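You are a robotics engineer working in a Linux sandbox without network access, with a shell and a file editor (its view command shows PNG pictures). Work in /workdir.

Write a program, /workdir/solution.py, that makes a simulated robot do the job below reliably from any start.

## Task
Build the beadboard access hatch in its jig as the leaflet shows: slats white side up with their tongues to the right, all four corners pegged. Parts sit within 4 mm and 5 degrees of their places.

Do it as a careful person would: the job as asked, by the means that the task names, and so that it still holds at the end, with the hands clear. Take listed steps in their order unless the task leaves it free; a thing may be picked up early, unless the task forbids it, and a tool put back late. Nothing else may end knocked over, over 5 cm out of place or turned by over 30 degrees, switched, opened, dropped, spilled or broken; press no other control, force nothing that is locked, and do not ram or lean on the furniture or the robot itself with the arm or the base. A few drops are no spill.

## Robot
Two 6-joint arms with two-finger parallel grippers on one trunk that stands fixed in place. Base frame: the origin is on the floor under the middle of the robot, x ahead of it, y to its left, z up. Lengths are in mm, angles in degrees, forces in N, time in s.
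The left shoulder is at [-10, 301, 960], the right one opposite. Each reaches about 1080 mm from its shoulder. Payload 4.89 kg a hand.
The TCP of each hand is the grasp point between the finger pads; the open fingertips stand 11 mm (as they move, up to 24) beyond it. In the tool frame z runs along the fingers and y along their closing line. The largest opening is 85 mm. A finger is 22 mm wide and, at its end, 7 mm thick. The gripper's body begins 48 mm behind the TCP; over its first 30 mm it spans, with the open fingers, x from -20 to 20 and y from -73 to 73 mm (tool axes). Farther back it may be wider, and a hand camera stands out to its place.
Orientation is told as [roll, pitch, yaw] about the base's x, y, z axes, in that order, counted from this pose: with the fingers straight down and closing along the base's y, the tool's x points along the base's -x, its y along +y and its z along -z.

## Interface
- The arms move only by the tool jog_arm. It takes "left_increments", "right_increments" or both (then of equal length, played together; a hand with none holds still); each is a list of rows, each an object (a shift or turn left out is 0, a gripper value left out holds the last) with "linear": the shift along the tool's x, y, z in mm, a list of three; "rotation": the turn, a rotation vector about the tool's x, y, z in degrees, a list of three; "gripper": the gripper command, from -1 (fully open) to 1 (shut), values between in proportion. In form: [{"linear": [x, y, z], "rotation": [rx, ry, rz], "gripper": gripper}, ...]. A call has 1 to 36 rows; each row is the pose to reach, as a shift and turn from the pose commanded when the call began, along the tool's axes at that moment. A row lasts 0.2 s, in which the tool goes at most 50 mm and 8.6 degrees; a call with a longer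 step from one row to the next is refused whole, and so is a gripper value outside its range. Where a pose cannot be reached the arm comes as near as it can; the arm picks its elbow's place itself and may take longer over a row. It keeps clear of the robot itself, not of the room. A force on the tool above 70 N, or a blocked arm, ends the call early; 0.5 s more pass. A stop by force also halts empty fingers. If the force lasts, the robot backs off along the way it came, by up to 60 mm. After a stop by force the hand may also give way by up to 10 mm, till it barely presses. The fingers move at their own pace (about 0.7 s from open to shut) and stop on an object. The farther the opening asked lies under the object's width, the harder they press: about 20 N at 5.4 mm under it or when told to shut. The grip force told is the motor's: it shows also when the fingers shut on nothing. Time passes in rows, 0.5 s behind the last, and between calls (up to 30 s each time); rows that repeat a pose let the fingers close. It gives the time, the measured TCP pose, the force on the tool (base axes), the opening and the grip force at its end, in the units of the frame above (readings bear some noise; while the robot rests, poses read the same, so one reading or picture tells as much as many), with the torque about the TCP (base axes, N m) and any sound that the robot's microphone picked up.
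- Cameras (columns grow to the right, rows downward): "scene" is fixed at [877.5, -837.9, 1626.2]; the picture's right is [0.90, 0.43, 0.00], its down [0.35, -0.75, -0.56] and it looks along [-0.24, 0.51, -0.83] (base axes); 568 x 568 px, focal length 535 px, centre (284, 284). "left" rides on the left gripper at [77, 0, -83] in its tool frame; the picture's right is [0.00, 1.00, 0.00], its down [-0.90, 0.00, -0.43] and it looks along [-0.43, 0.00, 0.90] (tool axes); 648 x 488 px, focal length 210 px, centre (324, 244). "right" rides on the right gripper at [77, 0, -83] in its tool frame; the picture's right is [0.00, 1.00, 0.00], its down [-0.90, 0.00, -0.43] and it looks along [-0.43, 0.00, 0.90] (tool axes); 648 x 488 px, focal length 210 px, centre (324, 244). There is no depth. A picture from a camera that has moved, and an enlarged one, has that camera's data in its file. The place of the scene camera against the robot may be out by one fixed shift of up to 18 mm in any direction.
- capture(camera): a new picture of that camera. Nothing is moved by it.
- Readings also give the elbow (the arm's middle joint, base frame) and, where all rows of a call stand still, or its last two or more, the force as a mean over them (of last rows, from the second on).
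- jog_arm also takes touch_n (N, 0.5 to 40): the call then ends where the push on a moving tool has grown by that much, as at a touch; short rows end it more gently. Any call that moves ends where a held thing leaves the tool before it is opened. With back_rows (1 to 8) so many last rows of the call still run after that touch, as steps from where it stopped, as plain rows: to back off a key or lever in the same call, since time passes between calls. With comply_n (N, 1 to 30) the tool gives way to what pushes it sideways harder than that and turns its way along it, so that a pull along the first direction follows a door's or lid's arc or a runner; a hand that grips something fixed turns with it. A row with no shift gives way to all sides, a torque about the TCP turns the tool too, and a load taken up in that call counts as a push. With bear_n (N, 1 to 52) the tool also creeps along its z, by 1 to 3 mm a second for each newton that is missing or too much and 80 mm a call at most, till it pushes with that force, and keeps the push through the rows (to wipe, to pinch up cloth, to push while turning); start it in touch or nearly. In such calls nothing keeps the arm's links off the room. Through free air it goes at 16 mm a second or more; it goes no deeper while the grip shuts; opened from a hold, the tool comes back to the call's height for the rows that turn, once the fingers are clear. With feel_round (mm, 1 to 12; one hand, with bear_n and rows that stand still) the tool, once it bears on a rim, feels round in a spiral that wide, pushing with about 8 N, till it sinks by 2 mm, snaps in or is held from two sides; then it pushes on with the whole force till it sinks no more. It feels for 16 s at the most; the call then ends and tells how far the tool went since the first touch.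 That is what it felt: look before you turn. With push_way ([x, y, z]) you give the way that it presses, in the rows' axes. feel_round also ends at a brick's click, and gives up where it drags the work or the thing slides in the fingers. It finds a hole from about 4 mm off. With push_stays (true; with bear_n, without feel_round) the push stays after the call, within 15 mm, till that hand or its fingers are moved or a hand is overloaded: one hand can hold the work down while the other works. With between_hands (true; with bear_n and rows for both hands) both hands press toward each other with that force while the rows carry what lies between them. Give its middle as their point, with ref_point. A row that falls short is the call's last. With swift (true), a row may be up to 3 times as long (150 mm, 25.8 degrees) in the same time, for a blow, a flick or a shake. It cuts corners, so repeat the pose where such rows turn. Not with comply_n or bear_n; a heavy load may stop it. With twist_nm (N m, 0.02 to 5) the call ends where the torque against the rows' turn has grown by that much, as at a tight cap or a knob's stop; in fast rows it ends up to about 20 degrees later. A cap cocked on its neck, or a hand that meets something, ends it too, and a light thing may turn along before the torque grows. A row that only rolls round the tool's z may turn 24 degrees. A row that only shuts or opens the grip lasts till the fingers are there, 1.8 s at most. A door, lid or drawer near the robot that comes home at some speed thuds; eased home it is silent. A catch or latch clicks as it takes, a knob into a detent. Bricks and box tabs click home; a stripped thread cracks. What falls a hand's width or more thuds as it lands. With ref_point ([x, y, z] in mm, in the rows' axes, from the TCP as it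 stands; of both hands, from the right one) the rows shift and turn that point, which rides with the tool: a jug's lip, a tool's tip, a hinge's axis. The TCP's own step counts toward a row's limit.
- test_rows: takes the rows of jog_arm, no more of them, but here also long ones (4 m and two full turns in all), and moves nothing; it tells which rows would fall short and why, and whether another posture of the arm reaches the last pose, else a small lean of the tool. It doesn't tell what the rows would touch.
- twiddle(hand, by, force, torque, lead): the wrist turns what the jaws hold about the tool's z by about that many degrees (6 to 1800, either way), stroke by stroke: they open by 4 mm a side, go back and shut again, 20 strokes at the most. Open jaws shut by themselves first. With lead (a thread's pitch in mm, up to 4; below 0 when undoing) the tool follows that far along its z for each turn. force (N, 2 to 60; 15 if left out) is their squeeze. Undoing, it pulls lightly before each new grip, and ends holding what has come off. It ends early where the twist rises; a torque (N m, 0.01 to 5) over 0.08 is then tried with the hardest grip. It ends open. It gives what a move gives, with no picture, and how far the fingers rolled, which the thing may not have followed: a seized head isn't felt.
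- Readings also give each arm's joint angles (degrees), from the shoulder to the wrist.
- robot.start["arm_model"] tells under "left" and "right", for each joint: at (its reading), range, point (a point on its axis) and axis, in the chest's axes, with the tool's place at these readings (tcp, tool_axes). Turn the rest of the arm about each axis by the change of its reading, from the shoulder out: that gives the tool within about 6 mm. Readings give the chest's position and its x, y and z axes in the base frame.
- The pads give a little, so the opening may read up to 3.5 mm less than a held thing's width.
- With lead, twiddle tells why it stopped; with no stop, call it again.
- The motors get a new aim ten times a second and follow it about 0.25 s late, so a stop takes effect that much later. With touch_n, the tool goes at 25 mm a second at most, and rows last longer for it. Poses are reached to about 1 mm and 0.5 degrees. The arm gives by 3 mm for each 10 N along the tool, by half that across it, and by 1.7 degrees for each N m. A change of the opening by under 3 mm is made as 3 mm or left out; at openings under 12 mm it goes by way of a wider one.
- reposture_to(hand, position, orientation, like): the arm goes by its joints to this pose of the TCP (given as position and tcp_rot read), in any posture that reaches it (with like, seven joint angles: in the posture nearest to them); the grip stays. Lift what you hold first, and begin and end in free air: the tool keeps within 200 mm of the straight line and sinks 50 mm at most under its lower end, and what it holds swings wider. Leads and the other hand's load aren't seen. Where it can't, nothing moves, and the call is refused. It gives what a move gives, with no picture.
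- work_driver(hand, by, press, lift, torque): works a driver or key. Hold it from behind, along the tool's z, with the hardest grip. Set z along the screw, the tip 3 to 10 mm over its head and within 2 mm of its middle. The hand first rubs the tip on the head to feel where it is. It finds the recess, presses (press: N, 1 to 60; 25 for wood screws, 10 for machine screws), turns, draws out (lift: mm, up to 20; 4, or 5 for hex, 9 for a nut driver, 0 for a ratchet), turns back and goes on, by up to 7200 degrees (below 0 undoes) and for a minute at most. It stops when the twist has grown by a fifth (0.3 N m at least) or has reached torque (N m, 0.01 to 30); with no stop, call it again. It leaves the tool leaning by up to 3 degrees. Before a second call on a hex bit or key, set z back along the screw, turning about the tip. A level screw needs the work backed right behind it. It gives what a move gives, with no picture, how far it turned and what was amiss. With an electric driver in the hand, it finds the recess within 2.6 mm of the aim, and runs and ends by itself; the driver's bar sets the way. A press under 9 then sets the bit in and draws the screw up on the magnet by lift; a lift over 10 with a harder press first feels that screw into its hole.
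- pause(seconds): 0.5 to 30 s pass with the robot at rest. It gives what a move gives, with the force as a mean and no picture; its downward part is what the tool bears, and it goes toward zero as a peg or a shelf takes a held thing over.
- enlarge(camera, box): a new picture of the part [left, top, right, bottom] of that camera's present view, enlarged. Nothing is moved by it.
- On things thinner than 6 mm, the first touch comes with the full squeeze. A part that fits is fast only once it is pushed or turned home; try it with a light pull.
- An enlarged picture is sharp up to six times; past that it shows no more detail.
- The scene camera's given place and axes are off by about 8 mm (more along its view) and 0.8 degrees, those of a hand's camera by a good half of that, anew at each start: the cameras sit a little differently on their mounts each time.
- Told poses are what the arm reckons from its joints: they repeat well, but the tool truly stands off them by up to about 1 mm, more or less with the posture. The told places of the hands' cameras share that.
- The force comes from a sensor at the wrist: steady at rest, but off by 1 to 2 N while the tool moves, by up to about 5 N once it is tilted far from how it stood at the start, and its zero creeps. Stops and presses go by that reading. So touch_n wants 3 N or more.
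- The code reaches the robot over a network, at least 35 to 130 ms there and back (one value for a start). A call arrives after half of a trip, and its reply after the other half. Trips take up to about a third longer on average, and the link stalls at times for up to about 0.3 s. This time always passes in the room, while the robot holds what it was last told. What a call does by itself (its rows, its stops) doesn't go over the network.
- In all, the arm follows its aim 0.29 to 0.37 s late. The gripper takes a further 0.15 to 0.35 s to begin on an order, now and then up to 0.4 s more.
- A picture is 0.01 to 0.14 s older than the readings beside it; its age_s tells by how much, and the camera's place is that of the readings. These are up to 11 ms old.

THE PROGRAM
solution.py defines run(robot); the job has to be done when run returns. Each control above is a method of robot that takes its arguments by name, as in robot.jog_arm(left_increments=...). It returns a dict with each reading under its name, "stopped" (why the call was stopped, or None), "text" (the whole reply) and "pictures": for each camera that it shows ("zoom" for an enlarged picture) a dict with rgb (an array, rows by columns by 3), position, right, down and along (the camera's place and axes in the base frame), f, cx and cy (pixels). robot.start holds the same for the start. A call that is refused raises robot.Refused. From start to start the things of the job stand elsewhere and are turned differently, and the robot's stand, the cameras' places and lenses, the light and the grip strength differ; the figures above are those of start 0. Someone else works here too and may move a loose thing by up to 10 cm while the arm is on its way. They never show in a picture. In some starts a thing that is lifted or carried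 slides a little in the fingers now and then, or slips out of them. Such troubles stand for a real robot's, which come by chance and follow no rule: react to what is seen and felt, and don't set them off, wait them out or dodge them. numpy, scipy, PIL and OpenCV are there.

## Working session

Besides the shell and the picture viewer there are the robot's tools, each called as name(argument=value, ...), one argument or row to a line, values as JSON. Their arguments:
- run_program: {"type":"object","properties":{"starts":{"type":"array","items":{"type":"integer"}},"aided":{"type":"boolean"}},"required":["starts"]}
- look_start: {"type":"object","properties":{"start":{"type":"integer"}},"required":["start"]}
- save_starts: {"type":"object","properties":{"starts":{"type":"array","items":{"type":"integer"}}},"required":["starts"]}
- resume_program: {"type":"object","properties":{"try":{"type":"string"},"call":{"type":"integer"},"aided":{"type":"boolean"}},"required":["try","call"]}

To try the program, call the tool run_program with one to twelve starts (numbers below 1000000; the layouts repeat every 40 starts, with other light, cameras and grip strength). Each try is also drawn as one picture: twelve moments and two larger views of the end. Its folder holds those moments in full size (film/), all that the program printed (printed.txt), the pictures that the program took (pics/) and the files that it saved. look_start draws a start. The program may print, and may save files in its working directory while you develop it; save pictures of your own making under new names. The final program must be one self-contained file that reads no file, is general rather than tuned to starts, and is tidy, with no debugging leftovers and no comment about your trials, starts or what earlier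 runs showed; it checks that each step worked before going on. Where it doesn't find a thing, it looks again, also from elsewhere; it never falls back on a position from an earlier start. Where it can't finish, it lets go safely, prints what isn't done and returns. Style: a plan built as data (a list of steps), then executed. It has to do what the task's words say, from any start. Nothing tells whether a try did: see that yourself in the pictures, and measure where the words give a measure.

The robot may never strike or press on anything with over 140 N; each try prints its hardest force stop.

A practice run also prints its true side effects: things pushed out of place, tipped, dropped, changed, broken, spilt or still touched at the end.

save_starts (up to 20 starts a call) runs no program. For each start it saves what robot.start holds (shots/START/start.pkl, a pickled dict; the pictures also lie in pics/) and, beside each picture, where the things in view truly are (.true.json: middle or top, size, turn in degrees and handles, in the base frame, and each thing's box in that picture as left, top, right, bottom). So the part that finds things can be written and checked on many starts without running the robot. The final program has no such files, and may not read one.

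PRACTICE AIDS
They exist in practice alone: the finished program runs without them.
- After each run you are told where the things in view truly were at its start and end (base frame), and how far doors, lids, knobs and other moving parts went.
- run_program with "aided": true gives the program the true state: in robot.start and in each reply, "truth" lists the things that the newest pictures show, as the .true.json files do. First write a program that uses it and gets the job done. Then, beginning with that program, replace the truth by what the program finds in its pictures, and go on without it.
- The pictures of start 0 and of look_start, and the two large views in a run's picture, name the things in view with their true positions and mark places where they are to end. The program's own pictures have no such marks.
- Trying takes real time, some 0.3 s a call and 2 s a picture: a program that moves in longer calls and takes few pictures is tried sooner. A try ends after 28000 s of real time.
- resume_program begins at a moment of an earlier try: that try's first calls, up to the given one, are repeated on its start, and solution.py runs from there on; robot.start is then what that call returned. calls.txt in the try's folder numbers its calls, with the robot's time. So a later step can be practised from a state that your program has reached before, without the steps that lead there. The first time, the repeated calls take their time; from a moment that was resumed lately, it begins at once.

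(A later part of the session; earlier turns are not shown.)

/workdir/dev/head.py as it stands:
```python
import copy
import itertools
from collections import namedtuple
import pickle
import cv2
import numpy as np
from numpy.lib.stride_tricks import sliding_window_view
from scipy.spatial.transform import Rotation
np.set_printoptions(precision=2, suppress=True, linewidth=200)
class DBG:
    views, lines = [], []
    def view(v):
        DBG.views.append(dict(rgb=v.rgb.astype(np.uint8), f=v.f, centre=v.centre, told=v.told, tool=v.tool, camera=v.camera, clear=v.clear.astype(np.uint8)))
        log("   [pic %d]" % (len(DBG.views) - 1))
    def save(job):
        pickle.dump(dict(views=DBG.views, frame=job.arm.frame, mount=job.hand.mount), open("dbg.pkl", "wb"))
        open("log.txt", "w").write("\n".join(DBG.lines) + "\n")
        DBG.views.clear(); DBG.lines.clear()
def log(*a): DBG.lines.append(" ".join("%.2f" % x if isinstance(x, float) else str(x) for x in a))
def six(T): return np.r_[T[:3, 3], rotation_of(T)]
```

```bash
cd /workdir; cat src/g_job.py
```

```text
# ---------------------------------------------------------------- the job

Part = namedtuple("Part", "name shape pose")
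Corner = namedtuple("Corner", "name stile hole")

LEFT_STILE = Part("left stile", STILE, shift(22.5) @ turn(z=90))
RIGHT_STILE = Part("right stile", STILE, shift(227.5) @ turn(z=-90))
RAILS = [Part("near rail", RAIL, shift(125, -87.5) @ turn(z=180)), Part("far rail", RAIL, shift(125, 87.5))]
SLATS = [Part(f"{rank} slat", SLAT, shift(60.5 + 42.2 * n, 0, PLATE_TOP) @ turn(z=90))
         for n, rank in enumerate(("first", "second", "third", "fourth"))]
CORNERS = [Corner("far left corner", LEFT_STILE, (32, 91.5, HATCH_TOP)),
           Corner("far right corner", RIGHT_STILE, (218, 91.5, HATCH_TOP)),
           Corner("near left corner", LEFT_STILE, (32, -91.5, HATCH_TOP)),
           Corner("near right corner", RIGHT_STILE, (218, -91.5, HATCH_TOP))]

BAR_VIEWS = [hand_at(-150, -20, 280), hand_at(-260, -20, 260, 180), hand_at(-180, -100, 200), hand_at(-180, 60, 200),
             hand_at(120, -40, 260)]
SLAT_VIEWS = [hand_at(300, -30, 190, 180, 25), hand_at(290, -140, 150, 180, 25), hand_at(300, 40, 150, 180, 25),
              hand_at(120, -40, 260, 180)]
PEG_VIEWS = [hand_at(170, -130, 190, 90), hand_at(-10, -50, 190, 90), hand_at(330, -60, 190, 90),
             hand_at(150, 60, 230, 90), hand_at(-180, -60, 220, 90)]
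HATCH_VIEWS = [hand_at(125, 35, 170, 90), hand_at(110, 0, 200, 60)]


def on_bench(x, y):
    return within(x, y, (-450, 640), (-260, 175)) & ~within(x, y, (290, 640), (145, 175))


def on_hatch(x, y):
    return within(x, y, (0, 250), (-110, 110))


def in_the_way(pose):
    """Whether a thing lies on the jig or in front of it."""
    return bool(within(*pose[:2, 3], (-40, 320), (-260, 175)))


class Job:
    """The steps of the job. A step that raises Trouble can be begun anew after `recover`."""

    def __init__(self, robot):
        self.robot, self.hand = robot, Hand(robot)
        self.arm = self.hand.arm
        self.mishaps = Trouble, ValueError, robot.Refused
        self.built = {}       # the parts that are in their places, by name, as (shape, pose)
        self.vacated = []     # where boards lay flat, as (shape, pose): room to set things down
        self.setbacks = 0     # how often the present step has gone wrong
        self.tried = []       # the places of things reached for in the present step
        self.left_at = None   # where the fingers lost or put down a thing that is yet to be built in
        self.released = None  # where they let go of the part that is yet to be seated
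        self.stuck = set()    # the corners whose holes have a peg in them
        self.block = None

    def attempt(self, title, step, details):
        """Carries a step out, with a few fresh beginnings; tells whether it worked."""
        self.tried = []
        for self.setbacks in range(8):
            try:
                step(self, *details)
                return True
            except self.mishaps as trouble:
                print(f"Trouble with '{title}': {trouble}")
                log("  TROUBLE", str(trouble)[:160], self.arm.pose[:3, 3], self.arm.gap)
                self.recover()
        return False

    def recover(self):
        """Leaves the hand empty and in free air."""
        hand = self.hand
        for _ in range(3):
            try:
                if hand.holds():
                    self.set_aside()
                elif hand.load is not None:
                    self.left_at, hand.load = hand.carried, None
                self.arm.fly(hand.aloft(self.arm.aim))
                return
            except self.mishaps as trouble:
                print("Trouble with freeing the hand:", trouble)

    def get_ready(self):
        other = Arm(self.robot, "left")
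        other.fly(at_height(other.aim, max(1100.0, other.aim[2, 3])), hand_at(300, 520, 1150))
        self.hand.find_jig()

    def stand_clear(self):
        if self.hand.holds():
            self.arm.touches(at_height(self.arm.aim, BENCH), 4.0, 4.0)
            self.hand.let_go(self.arm.gap + 9)
        self.arm.move(raised(self.arm.aim, 40))

    # ------------------------------------------------------------ finding and fetching

    def obstacles(self):
        return FIXTURES + [solid_of(shape, pose) for shape, pose in self.built.values()]

    def unbuilt(self, view):
        return view.without(shape.box(pose, 1.0) for shape, pose in self.built.values())

    def views(self, poses):
        """Views from these poses in turn; after a mishap, first from over the place where the thing was left."""
        if self.left_at is not None:
            poses = [hand_at(self.left_at[0, 3], self.left_at[1, 3] + 50, 190, 90), *poses]
        return (self.hand.look(pose) for pose in poses if self.arm.reaches(pose))

    def tries_at(self, point):
        return sum(np.linalg.norm((point - earlier)[:2]) < 12 for earlier in self.tried)

    def loose_boards(self, view, shape):
        """The boards like this shape in a view. After a setback they are also sought on the jig and on the hatch."""
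        for level in (BATTEN_TOP if shape is SLAT else BENCH, 8.0, HATCH_TOP)[:3 if self.setbacks else 1]:
            boards = boards_in(self.unbuilt(view) if level < HATCH_TOP else view, like(shape), level, on_bench)
            boards = [(kind, pose) for kind, pose in boards
                      if all(np.linalg.norm((pose - built)[:2, 3]) > 15 for _, built in self.built.values())]
            log("  seen", level, [(kind.name, *pose[:3, 3].round().tolist(), round(heading(pose)), round(slope(pose))) for kind, pose in boards])
            if any(kind is shape for kind, _ in boards):
                return boards
        return []

    def choose_board(self, shape, yaw):
        """The loose board of this shape that is best to take: its pose and the obstacles round it."""
        options = []
        for view in self.views(SLAT_VIEWS if shape is SLAT else BAR_VIEWS):
            boards = self.loose_boards(view, shape)
            for pose in (pose for kind, pose in boards if kind is shape):
                others = [board for board in boards if board[1] is not pose]
                obstacles = self.obstacles() + [solid_of(*other) for other in others]
                if self.hand.within_reach(shape, pose):
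                    merit = best_grip(shape, pose, yaw, obstacles)[0]
                else:
                    merit = -1 - 12 * any(within(*(other - pose)[:2, 3], (-150, 150), (-300, 0)) for _, other in others)
                merit += 4 * in_the_way(pose) - 5 * self.tries_at(pose[:3, 3]) - pose[1, 3] / 500
                options.append((merit, pose, obstacles))
            if any(merit > -3 for merit, _, _ in options):
                break
        if not options:
            raise Trouble(f"no loose {shape.name} was found")
        return max(options, key=lambda option: option[0])[1:]

    def set_aside(self):
        """Puts what the fingers hold down where a board has lain; gives its pose there."""
        hand = self.hand
        shape, now = hand.load, hand.carried
        if shape is PEG:  # as nearly lying as may be, with its head toward the robot
            tools = [hand_at(0, 0, 0, yaw, lean) for lean in range(0, 46, 15) for yaw in (90, -90, 0, 180)]
            attitude = min((tool @ hand.held for tool in tools), key=lambda T: round(T[1, 2] - T[2, 2] / 8, 1))
        places = [pose for kind, pose in self.vacated[::-1] if kind is not SLAT or shape is SLAT]
        if shape is PEG:
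            places.sort(key=lambda place: place[1, 3])
        for place in places + [shift(260) @ turn(z=90)] * (RIGHT_STILE.name not in self.built):
            place = place @ turn(z=180 * (abs(heading(inverse(place) @ now)) > 90))
            pose = shift(*(place - attitude)[:3, 3]) @ attitude if shape is PEG else place @ turn(x=roll(now))
            pose = raised(pose, place[2, 3] - shape.box(pose)[:, 2].min())
            if self.arm.reaches(hand.aloft(pose @ inverse(hand.held))) and hand.put_down(pose):
                self.left_at = pose
                return pose if shape is PEG else place
        raise Trouble(f"there is no room to put the {shape.name} down")

    def bring(self, part, place, yaw):
        """Fetches a board for this part and holds it over a place, with the hand at this yaw."""
        hand, shape = self.hand, part.shape
        yaw = round(yaw - heading(place)) % 360
        for _ in range(4):
            pose, obstacles = self.choose_board(shape, yaw)
            self.left_at = None
            if hand.within_reach(shape, pose):
                break
            hand.draw_nearer(shape, pose)
        else:
            raise Trouble(f"the {shape.name} cannot be drawn within reach")
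        self.tried.append(pose[:3, 3])
        pose = hand.take_board(shape, pose, yaw, obstacles)
        if abs(roll(pose)) > 6:
            hand.take_board(shape, self.set_aside(), yaw, self.obstacles())
        elif slope(pose) < 2.5 and pose[2, 3] < BATTEN_TOP + 2 and not in_the_way(pose):
            self.vacated.append((shape, pose))
        hand.see_board()
        hand.travel(at_height(place, 33) @ inverse(hand.held))
        hand.see_board()

    # ------------------------------------------------------------ building

    def lower(self, place, above, force):
        """Lowers the board to the jig's floor; where it catches, it is tried a little aside."""
        hand, arm = self.hand, self.arm
        for _ in range(6):
            arm.line_up(at_height(place, above) @ inverse(hand.held))
            arm.touches(at_height(place, -6) @ inverse(hand.held), force)
            log("  lowered", hand.carried[:3, 3] - [*place[:2, 3], 0], heading(inverse(place) @ hand.carried), arm.force, arm.moment)
            if abs(hand.carried[2, 3]) < 1.2 and hand.holds():
                return
            hand.see_board()
            caught = hand.carried
            log("  caught", caught[:3, 3] - [*place[:2, 3], 0], "pitch", np.degrees(caught[2, 0]))
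            if hand.load.box(caught)[:, 2].max() < hand.load.size[2] + 2.5:
                return
            if abs(caught[2, 0]) > 0.02:
                place = place @ shift(x=-0.8 * np.sign(caught[2, 0]))
            else:
                inward = np.sign(apply(inverse(place), (125, 0, 0))[1])
                place = place @ shift(y=0.7 * (inward if caught[2, 3] > PLATE_TOP + 1 else -inward))
            arm.move(raised(arm.aim, 10))
        raise Trouble(f"the {hand.load.name} does not go down into the jig")

    def slide(self, way, force):
        """Slides the board till it meets something; gives its pose then."""
        self.arm.touches(shift(*way) @ self.arm.aim, force)
        log("  slid", np.array(way), bool(self.arm.stopped), self.hand.carried[:3, 3], heading(self.hand.carried), self.arm.force, self.arm.moment)
        return self.hand.carried

    def leave(self):
        self.released, self.left_at = self.hand.carried[0, 3], None
        self.hand.let_go(self.hand.load.size[1] + 7)

    def middle(self):
        """The y midway between the two rails."""
        return np.mean([self.built[rail.name][1][1, 3] for rail in RAILS])

    def lay_stile(self, part):
        place = shift(0.3) @ part.pose
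        self.bring(part, place, 90)
        self.lower(place, 13, 10.0)
        self.arm.move(raised(self.arm.aim, 1))
        self.slide((-6, 0, 0), 5.0)
        self.leave()

    def slide_rail(self, part):
        side = np.sign(part.pose[1, 3])
        place = shift(31, -0.4 * side) @ part.pose
        self.bring(part, place, 0)
        self.lower(place, 13, 10.0)
        self.arm.move(raised(self.arm.aim, 0.3))
        self.slide((0, 6 * side, 0), 8.0)
        for aside, up in ((0, 0), (-0.6, 0.4), (0.6, -0.4), (1.2, 0)):
            start = self.arm.aim
            if self.slide((-42, 0, 0), 8.0)[0, 3] < part.pose[0, 3] + 5:
                break
            self.arm.move(shift(0, aside * side, up) @ start)
        self.leave()

    def slide_slat(self, part):
        hand, arm = self.hand, self.arm
        place = shift(238.5, self.middle()) @ turn(z=90)
        self.bring(part, place, 90)
        self.lower(place, 20, 5.0)
        tips = apply(inverse(hand.held), (0, 0, tip_length(arm.gap)))[2]
        if not 0.6 < tips < 3.5 or slope(hand.held) > 2:
            hand.regrip(SLAT.grip_height)
            self.lower(place, 4, 5.0)
        floor = arm.pose[2, 3]
        for up in (0, -0.7, 0.7, 0, -1.3, 1.3):
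            start = at_height(place @ inverse(hand.held), floor + PLATE_TOP + up)
            arm.line_up(start)
            log("  level", arm.pose[2, 3] - floor - PLATE_TOP, hand.carried[1, 3])
            if self.slide((part.pose[0, 3] + 18 - place[0, 3], 0, 0), 10.0)[0, 3] < 215:
                return self.leave()
            arm.move(start)
        raise Trouble("the slat does not enter the rails' grooves")

    def slide_stile(self, part):
        hand, arm = self.hand, self.arm
        place = shift(30, self.middle()) @ part.pose
        self.bring(part, place, 90)
        self.lower(place, 20, 10.0)
        hand.regrip(18.3)
        for _ in range(6):
            arm.line_up(at_height(place @ inverse(hand.held), arm.aim[2, 3]))
            log("  lined", hand.carried[:3, 3], heading(hand.carried))
            reached = self.slide((part.pose[0, 3] - 12 - place[0, 3], 0, 0), 15.0)
            if reached[0, 3] < part.pose[0, 3] + 5:
                return self.leave()
            place = shift(y=0.7 * np.sign(heading(inverse(place) @ reached))) @ place
            arm.move(shift(place[0, 3] - reached[0, 3]) @ arm.aim)
            hand.see_board()
        raise Trouble("the stile does not go onto the tenons")

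    def see_in_jig(self, part):
        """The pose of the part that was let go in the jig."""
        shape, home, x = part.shape, part.pose, self.released
        end = x + np.ptp(shape.box(home)[:, 0]) / 2
        for tool in (hand_at(end - 15, 0.45 * home[1, 3] + 35, 105, 90), hand_at(end - 40, 0.45 * home[1, 3] + 10, 140, 90)):
            view = self.hand.look(tool)
            view = view if part is RIGHT_STILE else self.unbuilt(view)
            fits = [refine(shape.outline, [view], shift(guess - home[0, 3]) @ home, (3, 3, 0, 0, 0, 1), (5, 3, 2, 1.5))
                    for guess in (x, x - 5, x + 5, home[0, 3])]
            pose, support = max(fits, key=lambda found: found[1] + shape.marked(view, found[0]))
            log("  check", (pose - home)[:3, 3], heading(inverse(home) @ pose), support, shape.marked(view, pose))
            if support > 0.4 and shape.marked(view, pose) > 0.5 * shape.clear_mark:
                return pose
        self.released, self.left_at = None, home
        raise Trouble(f"the {part.name} is not seen in the jig")

    def build_in(self, put_in, part):
        """Puts a board in, then pushes it home to the left till it is seen to lie in its place."""
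        if self.released is None:
            put_in(self, part)
        home = part.pose
        half = np.ptp(part.shape.box(home)[:, 0]) / 2
        for force in (12.0, 20.0, 30.0, None):
            pose = self.see_in_jig(part)
            distance, angle = apart(pose, home)
            if distance < 3 and angle < 2 and (pose[0, 3] < home[0, 3] + 1.3 or force is None):
                self.built[part.name], self.released = (part.shape, pose), None
                return
            if force:
                tips = pose[0, 3] + half + 13, home[1, 3], PLATE_TOP + 1.5
                self.released = self.hand.push(tips, (home[0, 3] - pose[0, 3] - 20, 0, 0), force)[0] - half - 6
        raise Trouble(f"the {part.name} does not go home")

    # ------------------------------------------------------------ pegging

    def loose_pegs(self):
        """Rough places of the loose pegs, the best to take first."""
        options = []
        for view in self.views(PEG_VIEWS):
            seated = [view.project(pose[:3, 3]) for shape, pose in self.built.values() if shape is PEG]
            pixels = [pixel for _, pixel in peg_patches(view, self.hand.floor_red)
                      if all(np.linalg.norm(pixel - other) > 10 for other in seated)]
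            levels = [HATCH_TOP + 8 if on_hatch(*view.on_level(pixel, HATCH_TOP)[:2]) else 8.0 for pixel in pixels]
            places = [place for place in map(view.on_level, pixels, levels) if on_bench(*place[:2])]
            if self.block is None:
                bare = view.without(box_corners((-13, 13), (-13, 13), (-12, 20)) + place for place in places)
                blocks = boards_in(bare, [BLOCK], BENCH, lambda x, y: within(x, y, (0, 250), (-250, -135)))
                self.block = at_height(levelled(blocks[0][1]), BENCH) if blocks else None
                log("  block", self.block if self.block is None else six(self.block))
            log("  pegs", np.array(places).round().tolist())
            options += [p for p in places if all(np.linalg.norm(p - other) > 12 for other in options)]
            if any(not self.tries_at(place) for place in options):
                break
        if not options:
            raise Trouble("no loose peg was found")
        return sorted(options, key=lambda place: (self.tries_at(place), abs(place[0] - 170)))

    def fetch_peg(self, hole):
        """Takes a loose peg for this hole by its head; one that lies awkwardly is first moved to the open bench."""
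        hand = self.hand
        near, *others = self.loose_pegs()
        self.tried.append(near)
        self.left_at = None
        obstacles = self.obstacles() + [solid((-10, 10), (-10, 10), (-20, 16), shift(*place)) for place in others]
        if self.block is not None:
            obstacles.append(solid_of(BLOCK, self.block))
        for _ in range(2):
            pose = hand.find_peg(near)
            tool, opening, room = roomiest(head_grips(pose, hand.slant_at(*hole[:2])), obstacles)
            log("  grip plan", room, opening, tool is not None and six(tool @ FINGERS_DOWN))
            direct = room > 0.8 and self.arm.reaches(tool)
            if not direct:
                tool, opening, room = roomiest(rough_grips(pose), obstacles)
                log("  rough plan", room, opening, six(tool @ FINGERS_DOWN))
            hand.travel(raised(tool, 26), opening)
            hand.take(PEG, pose, tool, opening, SHUT)
            if direct:
                return
            near = self.set_aside()[:3, 3]
        raise Trouble("the peg cannot be gripped by its head")

    def set_peg(self, hole):
        """Sticks the held peg into the hole and lets go; gives where the hole was seen."""
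        hand, arm = self.hand, self.arm

        def ease(yaw):
            tool = upright(hand.held, hole - [0, 0, 8], yaw)
            return arm.reaches(raised(tool, 21)), min(clearance(tool, 24, self.obstacles()), 4.0)

        yaw = max((90, 45, 135, 0, 180, -45, -90), key=ease)
        felt = False
        for aside in ((0, 0), (0, 0), (1.3, 0), (-1.3, 0), (0, 1.3), (0, -1.3)):
            hand.travel(upright(hand.held, hole + [0, 0, 13], yaw))
            view = hand.close_up(hole + [0, 0, 17], 32)
            hand.see_peg(view, felt)
            beside = view.without(apply(hand.carried, points) for points in (PEG.shank, PEG.head))
            seen, support = refine(HOLE, [beside], shift(*hole), (2, 2, 0, 0, 0, 0), (3, 3, 2, 1.2))
            log("  hole", seen[:3, 3] - hole, support, yaw)
            if support > 0.7:
                hole = seen[:3, 3]
            tool = upright(hand.held, hole + [*aside, 0], yaw)
            arm.line_up(tool, (0, 1), (0, 0, 1), (3.0, 4.0, 5.0, 2.5))
            log("  at", apply(hand.carried, [0, 0, PEG.tip]) - hole, hand.carried[:3, 2])
            deepest = min(19.0, apply(tool, hand_points(15))[:, 2].min() - HATCH_TOP - 1.5)
            arm.touches(at_height(arm.aim, tool[2, 3] - deepest), 12.0, 1.5)
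            tip = apply(hand.carried, [0, 0, PEG.tip]) - hole
            log("  sunk", tip, deepest, arm.force, bool(arm.stopped))
            sunk = tip[2] < -5.5
            if not sunk:
                arm.jog([arm.aim] * 2, bear_n=12, feel_round=3, push_way=(-arm.aim[2, :3]).tolist())
                tip = apply(hand.carried, [0, 0, PEG.tip]) - hole
                sunk = arm.stopped and tip[2] < -5.5
                log("  felt", tip, arm.force, arm.stopped)
            if sunk and hand.holds():
                self.left_at = None
                hand.let_go(24)
                return hole
            hand.held, felt = hand.held @ shift(z=-tip[2]), True
        raise Trouble("the peg does not go into its hole")

    def close_joint(self, hole):
        """Brings the holes of stile and tenon into line: pushes the joint shut and its two ends flush."""
        side = np.sign(hole[1])
        self.hand.push((272, 68 * side, FENCE_TOP + 1.5), (-32, 0, 0), 20.0)
        self.hand.push((hole[0], 130 * side, FENCE_TOP + 1.5), (0, -18 * side, 0), 8.0)

    def press_peg(self, hole):
        """Presses the peg in this hole home; tells whether it was found there."""
        hand, arm = self.hand, self.arm
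        top = hand.pointing(hole + [0, 0, 4 + PEG.top], 5.5)
        for force in (10.0, 20.0, 30.0, 40.0, 10.0):
            hand.travel(raised(top, 26), SHUT)
            touched = arm.touches(raised(top, -8 - force / 2), force, 1.5)
            proud = arm.pose[2, 3] - top[2, 3]
            log("  pressed", force, proud, arm.force, bool(arm.stopped))
            arm.move(raised(top, 26))
            if not touched or not -5 < proud < 19:
                return False
            if proud < 0.7:
                return True
            if force in (10.0, 30.0):
                self.close_joint(hole)
        raise Trouble("the peg does not go home")

    def heads_at(self, holes, tolerance):
        """Where the heads of the pegs in these holes are seen, or None if one is missing."""
        for tool in HATCH_VIEWS:
            view = self.hand.look(tool, SHUT)
            heads = [view.on_level(pixel, HATCH_TOP + 4) for _, pixel in peg_patches(view, self.hand.floor_red)]
            heads = np.array([*heads, (np.inf,) * 3])
            misses = np.linalg.norm((heads - np.array(holes)[:, None])[..., :2], axis=2)
            log("  heads", (heads[misses.argmin(1)] - holes)[:, :2].ravel())
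            if misses.min(1).max() < tolerance:
                return heads[misses.argmin(1)]
        return None

    def peg_corner(self, corner):
        hole = apply(self.built[corner.stile.name][1] @ inverse(corner.stile.pose), corner.hole)
        if corner.name not in self.stuck:
            self.fetch_peg(hole)
            hole = self.set_peg(hole)
            self.stuck.add(corner.name)
        if not self.press_peg(hole) or self.heads_at([hole], 7.0) is None:
            self.stuck.remove(corner.name)
            self.left_at = shift(*hole)
            raise Trouble("the peg is not in its hole")
        self.built[corner.name] = PEG, shift(*hole) @ shift(z=4)

    def inspect(self):
        """The four heads show how the hatch lies; if pegging has shifted it, it is pushed back to the left fence."""
        holes = np.array([corner.hole for corner in CORNERS])
        for _ in range(3):
            heads = self.heads_at(holes, 12.0)
            if heads is None:
                raise Trouble("not all four pegs are seen in their corners")
            misses = (heads - holes)[:, :2]
            if misses[:, 0].mean() < 1.5 and np.linalg.norm(misses, axis=1).max() < 4:
                return
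            self.hand.push((275, 0, PLATE_TOP + 1.5), (-35, 0, 0), 15.0)
        raise Trouble("the hatch does not lie in its place")


PLAN = [
    ("find the jig", Job.get_ready),
    ("lay the left stile into the jig", Job.build_in, Job.lay_stile, LEFT_STILE),
    *[(f"slide the {rail.name} into the left stile", Job.build_in, Job.slide_rail, rail) for rail in RAILS],
    *[(f"slide the {slat.name} into the grooves", Job.build_in, Job.slide_slat, slat) for slat in SLATS],
    ("slide the right stile onto the tenons", Job.build_in, Job.slide_stile, RIGHT_STILE),
    *[(f"peg the {corner.name}", Job.peg_corner, corner) for corner in CORNERS],
    ("look the hatch over", Job.inspect),
]


def run(robot):
    job = Job(robot)
    for number, (title, step, *details) in enumerate(PLAN):
        log("==", title)
        if not job.attempt(title, step, details):
            print("Not done:", "; ".join(title for title, *_ in PLAN[number:]))
            break
    job.stand_clear()
    DBG.save(job)
```

```bash
cd /workdir; cat dev/l.sh dev/env.py dev/slatdata.py dev/ed.py dev/mk.py; ls runs/017_start123 runs/017_start123/film; grep -v '\[pic' runs/017_start123/log.txt | grep -v shows | cut -c1-200 | head -150
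```

```text
#!/bin/bash
# dev/l.sh RUN [grep pattern]
for d in /workdir/runs/$1*; do echo "#### $(basename $d)"; grep -v '\[pic' $d/log.txt | grep -E "${2:-.}" | cut -c1-${W:-190}; done
import sys,glob,time; sys.path.insert(0,'/workdir/dev')
from data import *
for f in ['/workdir/dev/head.py']+sorted(glob.glob('/workdir/src/[a-z]_*.py')): exec(compile(open(f).read(),f,'exec'))
np.set_printoptions(precision=2,suppress=True,linewidth=200)
def draw(view,items,scale=2,show_mask=True):
    im=view.rgb.copy()
    if show_mask: im[view.clear<0.5]=im[view.clear<0.5]*0.6+[50,0,50]
    im=cv2.resize(im.clip(0,255).astype(np.uint8),None,fx=scale,fy=scale,interpolation=cv2.INTER_CUBIC)
    for o,pose,*c in items:
        p=o.facing(view,pose,1)[0] if hasattr(o,'facing') else o
        for q in view.project(apply(pose,p)): cv2.circle(im,tuple(np.round((q*scale-0.5).clip(-999,9999)*16).astype(int).tolist()),16,c[0] if c else (255,0,0),-1,cv2.LINE_AA,4)
    return im
def save(ims,cols=2,path='/tmp/m.png'):
    ims=list(ims)
    while len(ims)%cols: ims.append(np.zeros_like(ims[0]))
    cv2.imwrite(path,np.vstack([np.hstack(ims[k:k+cols]) for k in range(0,len(ims),cols)])[...,::-1])
def calibrated(s):
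    d=load(s); l=d['by']['survey']; v=View(l['pic'],l['tool'],85)
    J=jig_in(v,752)
    mk=lambda n,J,m=np.eye(4): View(d['by'][n]['pic'],inverse(J)@d['by'][n]['tool'],85,J,m)
    V=[mk(n,J) for n in ['cal0','cal1','cal2','cal3']]
    x,sup=fit(JIG,V,lambda x:shift(*x[:3])@turn(z=x[3]),[20,20,10,3,6,6,6,1,1,1],[14,8,4,3,2,1.5],mount=lambda x:nudge(x[4:]))
    J=J@shift(*x[:3])@turn(z=x[3])
    return d,J,x,sup,{n:mk(n,J,nudge(x[4:])) for n in d['by']}
def views(run):
    d=pickle.load(open(glob.glob(f'/workdir/runs/{run}*/dbg.pkl')[0],'rb')); out=[]
    for e in d['views']:
        v=View.__new__(View); v.__dict__.update(e); v.rgb=v.rgb.astype(np.float32); v.light=v.rgb**GAMMA; v.clear=v.clear.astype(np.float32); out.append(v)
    return out
def small(im,f): return cv2.resize(im,None,fx=f,fy=f,interpolation=cv2.INTER_AREA)
from env import *
import re,glob
def cases(kind='slat'):
    "survey and hover views with their logged results"
    out=[]
    for d in sorted(glob.glob('/workdir/runs/01[3-9]_start*')+glob.glob('/workdir/runs/02*_start*')):
        try: L=open(d+'/log.txt').read().splitlines()
        except: continue
        run=d.split('/')[-1]; pic=None; step=''
        for l in L:
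            if l.startswith('=='): step=l
            m=re.match(r'\s+\[pic (\d+)\]',l)
            if m: pic=int(m.group(1))
            if ('slat' in step)==(kind=='slat') and 'peg' not in step:
                if l.startswith('  seen'): out.append((run,pic,'survey',step,l))
                if l.startswith('  hover'): out.append((run,pic,'hover',step,l))
    return out
_c={}
def view_of(run,pic):
    if run not in _c: _c.clear(); _c[run]=views(run+'/../'+run) if False else views_exact(run)
    return _c[run][pic]
def views_exact(run):
    d=pickle.load(open(f'/workdir/runs/{run}/dbg.pkl','rb')); out=[]
    for e in d['views']:
        v=View.__new__(View); v.__dict__.update(e); v.rgb=v.rgb.astype(np.float32); v.light=v.rgb**GAMMA; v.clear=v.clear.astype(np.float32); out.append(v)
    return out
def sub(path, a, b, count=1):
    path='/workdir/src/'+path; s=open(path).read(); assert a in s, (path,a); open(path,'w').write(s.replace(a,b,count))
def between(path, a, b, new):
    path='/workdir/src/'+path; s=open(path).read(); i=s.index(a); j=s.index(b,i) if b else len(s); open(path,'w').write(s[:i]+new+s[j:])
import sys,glob,re,ast
final=len(sys.argv)>1
src="\n\n".join(open(f).read() for f in sorted(glob.glob('/workdir/src/[a-z]_*.py')))
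if final:
    src="".join(l for l in src.splitlines(True) if not re.match(r'\s*(log\(|DBG\.)',l))
    out=open('/workdir/dev/final_head.py').read()+"\n"+src
else:
    out=open('/workdir/dev/head.py').read()+"\n\n"+src
ast.parse(out); open('/workdir/solution.py','w').write(out); print(len(out.splitlines()),'lines')
runs/017_start123:
calls.txt
dbg.pkl
film
film.png
log.txt
pics
printed.txt
solution.py

runs/017_start123/film:
00_0s.png
01_55s.png
02_94s.png
03_168s.png
04_269s.png
05_379s.png
06_590s.png
07_769s.png
08_947s.png
09_1168s.png
10_1367s.png
11_1622s.png
== find the jig
  calib [-0.54  1.31 -5.92  0.29  0.96 -0.25  6.05  0.05  0.08 -0.4 ] 0.98
  plate felt -0.63 [-0.99  0.56  1.2 ]
  calib [ 0.06 -0.1   0.02  0.07  0.97 -0.56  6.61  0.01  0.09 -0.46] 0.98
== lay the left stile into the jig
  seen -12.00 [('stile', -132.0, -105.0, -11.0, 178, 2), ('stile', -269.0, -175.0, -12.0, -2, 1), ('rail', -210.0, 6.0, -12.0, -178, 0), ('rail', -210.0, 113.0, -12.0, -180, 1)]
  hover stile [-1.67  0.27 -0.45  0.66  0.3  -0.07] z -12.0 slope 0.2 3.90 (0, 0, 9) [-268.79 -175.17  -11.51   -0.8    -0.4    -1.82]
  grip 44.80 42.50 [-0.18  0.11  0.18] [-0.25 -0.3   0.59 -0.1  -0.1  -0.12]
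  in hand [ 0.16 -0.23 -0.31  0.12 -0.2   0.07] 1.00 gap 44.80
  in hand [-0.31 -0.   -0.23 -0.08  0.17  0.06] 0.94 gap 44.80
  lowered [ 0.18  0.49 -0.41] -0.17 [-0.07  0.5   0.6 ] [-0.01 -0.02  0.01]
  slid [-6  0  0] True [21.68  0.71  0.19] 90.03 [ 0.42 -0.    0.3 ] [ 0.01 -0.03  0.  ]
  check [-0.79  0.8   0.  ] -0.02 0.99 0.51763415
== slide the near rail into the left stile
  seen -12.00 [('stile', -132.0, -105.0, -11.0, 178, 1), ('rail', -211.0, 6.0, -12.0, -178, 1), ('rail', -210.0, 113.0, -13.0, -180, 1)]
  hover rail [ 0.92 -0.39 -0.51  0.77 -0.68  0.02] z -12.3 slope 0.1 3.90 (180, 0, 9) [-210.51    5.98  -11.74    1.05    1.39 -177.66]
  grip 44.80 42.50 [-0.4   0.87  0.32] [0.18 0.13 0.6  0.   0.   0.03]
  in hand [ 0.4  -0.66 -0.07 -0.29  0.07  0.07] 0.90 gap 44.80
  in hand [-0.11  0.02  0.1  -0.17  0.03  0.01] 0.82 gap 44.80
  lowered [ 0.12  0.79 -0.33] 0.13 [-0.21  0.78  1.2 ] [-0.06 -0.06  0.02]
  slid [ 0. -6.  0.] True [155.83 -88.21  -0.02] -179.97 [ 0.71  1.41 -0.5 ] [-0.08  0.13  0.  ]
  slid [-42   0   0] True [124.28 -87.83   0.48] 179.93 [ 1.7   0.56 -1.3 ] [-0.05 -0.08 -0.08]
  check [-0.52 -1.03  0.  ] -0.03 1.00 0.79213667
== slide the far rail into the left stile
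  seen -12.00 [('stile', -132.0, -105.0, -12.0, 178, 2), ('rail', -210.0, 112.0, -12.0, 180, 0)]
  hover rail [ 0.05 -0.64 -0.94 -0.37 -0.1   0.05] z -12.6 slope 0.6 1.69 (0, 0, 5) [-210.34  112.39  -11.65   -0.55   -0.19  179.95]
  grip 44.80 43.30 [-0.21 -0.01  0.66] [ 0.29 -0.12 -0.53  0.2  -0.   -0.03]
  in hand [ 0.38 -0.12  0.16 -0.06  0.05  0.29] 0.91 gap 44.80
  in hand [ 0.16 -0.11  0.15 -0.08 -0.04 -0.  ] 0.83 gap 44.80
  lowered [ 0.07 -0.03 -0.48] 0.19 [-0.43 -0.28  9.3 ] [-0.25  0.06  0.  ]
  slid [0. 6. 0.] True [156.27  88.12  -0.58] 0.09 [-0.28 -0.71  1.8 ] [-0.07 -0.21 -0.05]
  slid [-42   0   0] True [124.16  87.78  -0.28] 0.09 [ 1.34  0.21 -0.2 ] [ 0.01 -0.11 -0.05]
  check [-0.31 -0.66 -0.  ] 0.24 0.63 0.48865247
== slide the first slat into the grooves
  seen -2.00 [('slat', 449.0, -2.0, -1.0, -180, 0), ('slat', 449.0, 74.0, -0.0, -180, 3), ('slat', 449.0, -79.0, -1.0, 180, 1), ('slat', 382.0, -165.0, -2.0, 173, 3)]
  hover slat [-0.45  1.48 -1.63 -0.03  3.62  1.54] z -3.3 slope 6.6 3.90 (0, 0, 9) [ 381.7  -164.72   -1.74   -4.5     1.17  173.37]
  grip 47.20 43.10 [-0.44  0.74  0.83] [ 0.73 -0.39 -2.18  0.11  0.09 -0.1 ]
  in hand [ 0.59 -0.01 -0.34 -0.42  0.16  0.08] 0.97 gap 47.20
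  in hand [-0.01 -0.56  0.05 -0.35 -0.05 -0.11] 1.00 gap 47.20
  lowered [ 0.68 -0.08 -0.21] 0.21 [ 0.28 -0.    1.3 ] [ 0.11  0.01 -0.03]
  in hand [ 0.19 -0.61 -0.14 -0.22  0.19  0.28] 0.99 gap 47.20
  lowered [ 0.76 -0.24 -0.24] -0.01 [0.   0.14 1.3 ] [0.   0.03 0.01]
  level 0.10 -0.72
  slid [-160.    0.    0.] False [80.6  -1.38  7.17] 89.89 [ 4.6  -0.08  0.2 ] [ 0.06  0.11 -0.05]
  check [22.96  0.01  0.  ] -0.17 0.98 0.16371208
  push [89.79  0.03  9.58] [ 1.34 -0.64  0.8 ] True
  check [-0.07  0.   -0.  ] -0.08 1.00 0.12542069
== slide the second slat into the grooves
  seen -2.00 [('slat', 450.0, 75.0, -1.0, 180, 0), ('slat', 450.0, -2.0, -1.0, 180, 1), ('slat', 449.0, -78.0, -1.0, -180, 1)]
  hover slat [-0.77  0.97 -0.89 -0.92  0.33 -0.08] z -1.7 slope 0.7 3.90 (0, 0, 9) [ 449.39  -78.31   -0.85    0.48   -1.1  -179.93]
  grip 47.20 42.50 [-0.38 -0.84  1.38] [-0.47  0.22 -0.8  -0.3  -0.1  -0.04]
  in hand [ 0.24  0.79 -1.14  0.03 -0.01  0.33] 0.98 gap 47.20
  in hand [-0.2  -0.37  0.63  0.02  0.43 -0.  ] 1.00 gap 47.20
  lowered [ 0.55  0.31 10.27] -0.18 [-0.   -0.42 -0.4 ] [ 0.06 -0.    0.  ]
  in hand [ 1.1   0.19  0.    0.3  -5.71 -0.23] 0.91 gap 47.20
  caught [ 0.37  1.41 10.28] pitch 6.28
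  lowered [-0.23 -0.52 -0.09] -0.29 [ 0.56 -0.57  0.8 ] [ 0.13  0.06 -0.01]
  in hand [ 0.01  0.31 -0.2  -0.08  0.37  0.1 ] 0.81 gap 47.20
  lowered [ 0.03 -0.14 -0.1 ] -0.29 [-0.14  0.42  1.1 ] [-0.06 -0.04 -0.01]
  level -0.20 -0.84
  slid [-117.8    0.     0. ] False [120.73  -0.87   6.89] 89.71 [ 0.28 -0.14  0.  ] [0.05 0.05 0.  ]
  check [18.74 -0.01  0.  ] 0.17 1.00 0.14173162
  push [132.03   0.23   9.28] [ 1.63  0.63 -0.1 ] True
  check [-0.1 -0.   0. ] -0.03 1.00 0.25689197
== slide the third slat into the grooves
  seen -2.00 [('slat', 449.0, 73.0, 2.0, -179, 5), ('slat', 449.0, -2.0, 0.0, -180, 1)]
  drawing 20 0 (0, -100) -2.64 [-0.21  0.5   1.4 ]
    pressed -2.64 [-0.42  0.28  4.1 ]
    drawn [ -0.31 -99.22  -2.64] [-0.2   2.76  3.2 ] None
  seen -2.00 [('slat', 449.0, 74.0, 1.0, -179, 5), ('slat', 449.0, -100.0, -1.0, -179, 1)]
  hover slat [-0.36  1.15 -0.35  0.59  0.02 -0.19] z -1.7 slope 1.0 3.90 (0, 0, 9) [ 449.36 -100.49   -1.33    1.06   -0.21 -179.04]
  grip 47.20 43.10 [-0.27  0.64  1.23] [-0.32  0.42 -0.35  0.    0.   -0.27]
  TROUBLE the hand was stopped on its way: stopped in row 4 (right hand): the held thing left the tool; the commanded pose is now the measured one [ 450.06 -101.85   50.98] 35.20
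  seen -2.00 [('slat', 449.0, 73.0, 1.0, -180, 5), ('slat', 449.0, -102.0, -1.0, -179, 1)]
  hover slat [-0.89  0.98 -1.26 -0.68  0.15  0.27] z -2.1 slope 0.3 3.90 (0, 0, 9) [ 448.89 -101.67   -0.87    0.14   -1.44 -179.14]
  grip 47.20 42.70 [0.31 0.37 0.74] [-0.03 -0.1  -0.39  0.    0.1  -0.01]
  in hand [ 0.06  0.19 -0.3  -0.16  0.42 -0.01] 0.96 gap 47.20
  in hand [ 0.1   0.02  0.08 -0.12 -0.12 -0.  ] 0.97 gap 47.20
  lowered [-0.2   0.05 -0.03] -0.19 [0.21 0.49 0.5 ] [-0.08  0.04  0.03]
  level -0.10 -0.88
  slid [-75.6   0.    0. ] False [163.14  -0.9    7.07] 89.81 [0.21 0.21 0.4 ] [-0.01  0.05 -0.01]
  check [18.99 -0.01  0.  ] -0.14 1.00 0.16303259
  push [174.54   0.06   8.78] [ 2.48  0.49 -0.5 ] True
  check [ 0.34  0.01 -0.  ] -0.14 1.00 0.21358347
== slide the fourth slat into the grooves
  seen -2.00 [('slat', 449.0, 75.0, -1.0, -180, 0)]
  drawing 40 0 (0, -180) -1.63 [0.43 1.84 0.4 ]
    pressed -1.73 [-1.2   1.21  3.1 ]
    drawn [  -0.33 -179.41   -2.13] [0.29 3.68 3.5 ] None
  seen -2.00 [('slat', 450.0, -104.0, -1.0, 180, 1)]
  hover slat [-0.65  1.26 -0.62 -0.31  0.85  0.08] z -1.6 slope 0.5 3.90 (0, 0, 9) [ 449.66 -104.31   -0.95    0.52    0.64  179.84]
  grip 47.20 42.80 [-0.3   0.24  0.55] [-0.04  0.16  0.06  0.1   0.    0.2 ]
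  in hand [-0.12  0.58 -0.48 -0.17  0.29  0.03] 0.95 gap 47.20
  in hand [ 0.08 -0.39 -0.05 -0.07 -0.05 -0.03] 0.98 gap 47.20
  lowered [-0.02 -0.24 -0.29] 0.14 [0.64 0.78 0.6 ] [-0.08  0.06  0.02]
  level -0.30 -1.20
  slid [-33.4   0.    0. ] False [205.2   -0.85   6.81] 90.24 [0.57 0.14 0.  ] [0.02 0.06 0.  ]
  check [18.69 -0.01  0.  ] 0.18 1.00 0.14818859
  push [216.32  -0.25   9.68] [ 2.33 -0.08  0.4 ] True
  check [ 0.2 -0.   0. ] -0.07 1.00 0.34275663
== slide the right stile onto the tenons
  seen -12.00 [('stile', -132.0, -106.0, -12.0, 178, 2)]
  hover stile [ 0.84 -0.27 -0.1  -1.24  0.04  0.  ] z -11.7 slope 0.5 3.90 (180, 0, 9) [-131.7  -105.52  -11.63   -0.11    2.61  177.6 ]
  grip 44.80 43.40 [0.6  0.37 1.12] [-0.19  0.02 -0.38  0.2  -0.1  -0.01]
  in hand [ 0.18 -0.26 -0.43  0.17  0.19 -0.07] 1.00 gap 44.80
  in hand [ 0.05  0.06 -0.06 -0.04 -0.04 -0.01] 0.91 gap 44.80
  lowered [ 0.4   0.41 -0.12] -0.06 [ 0.28 -0.43  0.5 ] [ 0.17 -0.    0.01]
  in hand [ 0.03  0.51 -0.11 -0.11  0.07  0.21] 1.00 gap 44.80
  lined [258.41  -0.47  -0.21] -89.75
  slid [-42.   0.   0.] True [241.68  -0.74   0.2 ] -92.15 [ 1.34 -0.78  0.3 ] [ 0.21  0.09 -0.06]
  in hand [-0.19  0.23  0.2   0.45 -0.22 -0.33] 1.00 gap 45.20
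  lined [258.98  -1.5    0.69] -91.28
  slid [-42.   0.   0.] True [243.35  -1.85   0.71] -89.29 [ 1.34  0.35 -0.4 ] [-0.06  0.04  0.11]
  in hand [ 0.36 -0.04 -0.09  0.05 -0.1   0.6 ] 0.99 gap 45.20
  lined [259.3   -0.86   2.41] -89.29
  slid [-42.   0.   0.] True [242.06  -0.89   4.03] -87.50 [ 1.41 -0.15 -2.4 ] [0.   0.04 0.13]
  in hand [ 0.1   0.16 -0.07  0.19 -0.06  0.11] 1.00 gap 45.20
  lined [258.92  -0.22   3.54] -87.88
  slid [-42.   0.   0.] True [248.19  -0.04   4.87] -86.19 [ 1.2   0.92 -1.4 ] [-0.18 -0.03  0.12]
  in hand [ 0.05 -0.11 -0.07  0.01 -0.03 -0.01] 1.00 gap 45.20
  lined [259.18   0.53   5.28] -86.90
  slid [-42.   0.   0.] True [246.9    0.12   6.32] -85.21 [ 1.2   0.92 -2.7 ] [-0.17 -0.01  0.1 ]
  in hand [-0.03 -0.03 -0.02 -0.14 -0.03 -0.03] 0.99 gap 45.20
  lined [257.99   1.06   6.23] -90.10
  slid [-42.   0.   0.] True [251.71   1.15   6.33] -89.21 [ 3.4   0.56 -3.  ] [-0.18 -0.13  0.31]
  in hand [-0.06  0.01  0.19 -0.05 -0.38 -0.03] 0.99 gap 45.20
  TROUBLE the stile does not go onto the tenons [255.98   1.75  46.18] 45.20
  put down [-132.52 -105.22  -11.73] 3.85
  seen -12.00 [('stile', -132.0, -104.0, -11.0, -2, 1)]
  hover stile [-0.07 -0.76 -0.34 -1.96 -0.1  -0.01] z -11.3 slope 1.3 3.90 (180, 0, 9) [-132.46 -103.52  -10.94    0.65    0.02   -2.24]
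  grip 44.80 42.80 [-0.26  0.57  0.73] [-0.48 -0.46 -0.23 -0.2  -0.    0.02]
  in hand [-0.36 -0.1  -0.48 -0.46  0.07 -0.01] 0.99 gap 44.80
  in hand [-0.42 -0.2   0.18 -0.38  0.17  0.06] 0.98 gap 44.80
  lowered [-0.38  0.69  0.11] 0.30 [-0.14  0.28  1.8 ] [-0.08 -0.11  0.07]
  in hand [ 0.49  0.03  1.53  0.17 -0.68  0.03] 1.00 gap 45.20
  lined [257.23  -1.09   1.33] -89.96
  slid [-42.   0.   0.] True [253.69  -1.5    1.53] -90.67 [1.91 1.06 1.5 ] [-0.2   0.09 -0.28]
  in hand [ 0.36  0.02 -0.03  0.17 -0.56  0.08] 1.00 gap 45.20
  lined [257.52  -1.33   0.71] -89.57
  slid [-42.   0.   0.] True [253.    -1.53   1.61] -90.28 [-0.07  0.5   0.6 ] [-0.06 -0.04 -0.06]
  in hand [ 0.36  0.23  0.06  0.2  -1.11  0.09] 0.99 gap 45.20
  lined [257.97  -1.79   0.98] -89.77
  slid [-42.   0.   0.] True [253.94  -1.99   1.98] -90.59 [1.49 0.49 0.2 ] [-0.11  0.01 -0.17]
  in hand [ 0.32  0.03 -0.05  0.17 -0.85  0.05] 1.00 gap 45.20
  lined [256.51  -2.68   0.63] -90.03
  slid [-42.   0.   0.] True [253.75  -2.67   1.64] -90.55 [1.14 1.84 0.5 ] [-0.13  0.04 -0.2 ]
  in hand [ 0.12 -0.01  0.16 -0.03 -0.66  0.09] 0.98 gap 44.80
  lined [257.83  -3.53   0.81] -90.16
  slid [-42.   0.   0.] True [243.43  -3.13   1.91] -89.00 [2.76 1.19 0.8 ] [-0.12 -0.09  0.23]
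  in hand [ 0.19  0.05 -0.22 -0.02 -0.22  0.19] 1.00 gap 44.80
```

```bash
cd /workdir; grep -n -A45 '== slide the right stile' runs/017_start123/log.txt | grep -v shows | cut -c1-150 | head -50; grep -v '\[pic' runs/017_start123/log.txt | grep -v shows | cut -c1-200 | sed -n 150,200p
```

```text
322:== slide the right stile onto the tenons
323-   [pic 51]
343-  seen -12.00 [('stile', -132.0, -106.0, -12.0, 178, 2)]
344-   [pic 52]
346-  hover stile [ 0.84 -0.27 -0.1  -1.24  0.04  0.  ] z -11.7 slope 0.5 3.90 (180, 0, 9) [-131.7  -105.52  -11.63   -0.11    2.61  177.6 ]
347-  grip 44.80 43.40 [0.6  0.37 1.12] [-0.19  0.02 -0.38  0.2  -0.1  -0.01]
348-   [pic 53]
349-  in hand [ 0.18 -0.26 -0.43  0.17  0.19 -0.07] 1.00 gap 44.80
350-   [pic 54]
351-  in hand [ 0.05  0.06 -0.06 -0.04 -0.04 -0.01] 0.91 gap 44.80
352-  lowered [ 0.4   0.41 -0.12] -0.06 [ 0.28 -0.43  0.5 ] [ 0.17 -0.    0.01]
353-   [pic 55]
354-  in hand [ 0.03  0.51 -0.11 -0.11  0.07  0.21] 1.00 gap 44.80
355-  lined [258.41  -0.47  -0.21] -89.75
356-  slid [-42.   0.   0.] True [241.68  -0.74   0.2 ] -92.15 [ 1.34 -0.78  0.3 ] [ 0.21  0.09 -0.06]
357-   [pic 56]
358-  in hand [-0.19  0.23  0.2   0.45 -0.22 -0.33] 1.00 gap 45.20
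359-  lined [258.98  -1.5    0.69] -91.28
360-  slid [-42.   0.   0.] True [243.35  -1.85   0.71] -89.29 [ 1.34  0.35 -0.4 ] [-0.06  0.04  0.11]
361-   [pic 57]
362-  in hand [ 0.36 -0.04 -0.09  0.05 -0.1   0.6 ] 0.99 gap 45.20
363-  lined [259.3   -0.86   2.41] -89.29
364-  slid [-42.   0.   0.] True [242.06  -0.89   4.03] -87.50 [ 1.41 -0.15 -2.4 ] [0.   0.04 0.13]
365-   [pic 58]
366-  in hand [ 0.1   0.16 -0.07  0.19 -0.06  0.11] 1.00 gap 45.20
367-  lined [258.92  -0.22   3.54] -87.88
  in hand [ 0.19  0.05 -0.22 -0.02 -0.22  0.19] 1.00 gap 44.80
  lined [256.89  -2.81   0.7 ] -89.86
  slid [-42.   0.   0.] True [243.06  -2.76   1.2 ] -88.70 [ 2.33 -0.22 -0.1 ] [0.02 0.01 0.18]
  in hand [-0.16 -0.02  0.16 -0.01  0.06  0.07] 1.00 gap 44.80
  TROUBLE the stile does not go onto the tenons [257.17  -4.54  39.58] 44.80
  put down [-132.57 -104.27  -11.23] 0.38
  seen -12.00 [('stile', -132.0, -104.0, -12.0, -2, 0)]
  seen -12.00 [('stile', -131.0, -104.0, -11.0, -2, 0)]
  seen -12.00 [('stile', -132.0, -104.0, -11.0, -2, 1)]
  seen -12.00 [('stile', -132.0, -104.0, -12.0, -2, 0)]
  seen -12.00 [('stile', -131.0, -104.0, -11.0, -2, 1)]
  seen -12.00 []
  seen 8.00 []
  seen 24.00 []
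  hover stile [-0.92 -0.41 -0.73 -0.01 -0.23  0.03] z -12.0 slope 0.2 3.90 (180, 0, 9) [-131.45 -104.39  -11.31   -0.14    0.08   -2.27]
  grip 45.20 42.80 [-0.03  0.23  0.55] [-0.53 -0.38  0.12 -0.3   0.   -0.17]
  in hand [ 0.07 -0.16 -0.31  0.18 -0.09 -0.03] 0.98 gap 45.20
  in hand [-0.08  0.17  0.   -0.09  0.02  0.01] 0.98 gap 45.20
  lowered [0.12 1.2  4.65] -0.16 [-0.64  0.07  0.6 ] [ 0.11 -0.02  0.01]
  in hand [-0.48  0.15  0.06 -0.14  1.27  0.06] 1.00 gap 44.80
  caught [0.27 1.68 4.72] pitch -2.20
  lowered [0.33 0.85 4.91] -0.21 [ 0.35 -0.07  1.9 ] [0.28 0.08 0.02]
  in hand [-0.38 -0.08  0.06 -0.21  1.22  0.03] 1.00 gap 44.80
  caught [0.25 1.23 4.98] pitch -1.92
  lowered [0.71 1.29 4.89] 0.03 [-0.28  0.57  1.2 ] [0.06 0.01 0.03]
  in hand [-0.15 -0.18 -0.08 -0.37  1.01  0.02] 1.00 gap 44.80
  caught [0.53 1.44 4.8 ] pitch -1.83
  lowered [0.5  1.01 5.12] -0.04 [-0.14  0.    2.  ] [0.13 0.06 0.03]
  in hand [-0.71 -0.11  0.33 -0.12  1.51  0.09] 1.00 gap 44.80
  caught [0.39 1.72 5.46] pitch -2.13
  lowered [0.02 0.3  0.29] -0.04 [ 0.7  -1.13  2.4 ] [ 0.01  0.13 -0.05]
  in hand [ 0.28  0.24  0.48 -0.81  0.11  0.06] 0.99 gap 45.20
  lined [257.82  -0.43   0.47] -89.98
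  slid [-42.   0.   0.] True [225.71  -0.61   1.47] -89.99 [1.42 1.13 1.1 ] [-0.15  0.04 -0.04]
  check [-1.    0.13  0.  ] 0.05 0.92 0.44168365
== peg the far left corner
  block [ 125.1  -175.07  -12.      0.      0.     -0.05]
  pegs [[273.0, -196.0, 8.0], [-3.0, -195.0, 8.0], [103.0, -172.0, 8.0], [263.0, -144.0, 8.0], [471.0, -29.0, 8.0]]
  peg read [ 106.23 -173.8    19.68] axis [-0.01 -0.16  0.99] overlap 0.86
  grip plan 6.32 27 [ 106.23 -173.8    35.18    0.      0.     90.  ]
  grip 14.80 42.70 [-0.25  0.38  0.86] [-0.07 -0.46  0.21 -0.1   0.1   0.07]
  peg in hand [-0.05  0.2  -1.91  0.44  0.54  0.  ] 0.96 14.80 [0.96 0.68 0.55 0.96 0.52 0.55]
  hole [1.04 0.59 0.  ] 0.25 90
  at [0.26 0.3  5.28] [ 0. -0.  1.]
  sunk [-0.09  0.38  1.08] 17.01 [0.  0.  1.7] True
  felt [-1.28  2.62  0.97] [-0.45  0.    8.16] None
  peg in hand [ 1.07  0.07  0.01  0.23  1.72 -0.  ] 0.96 14.80 [0.96 0.7  0.61]
  hole [-1.47  1.    0.  ] 0.27 90
  at [-0.24 -0.    3.76] [-0. -0.  1.]
  sunk [0.05 0.42 0.06] 17.66 [-0.14  0.    1.8 ] True
  felt [-4.09  1.37 -9.45] [-0.21 -0.22  8.25] stopped in row 2 (right hand): it sank and bears again, or is held from two sides; the commanded pose is now the measured one
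```

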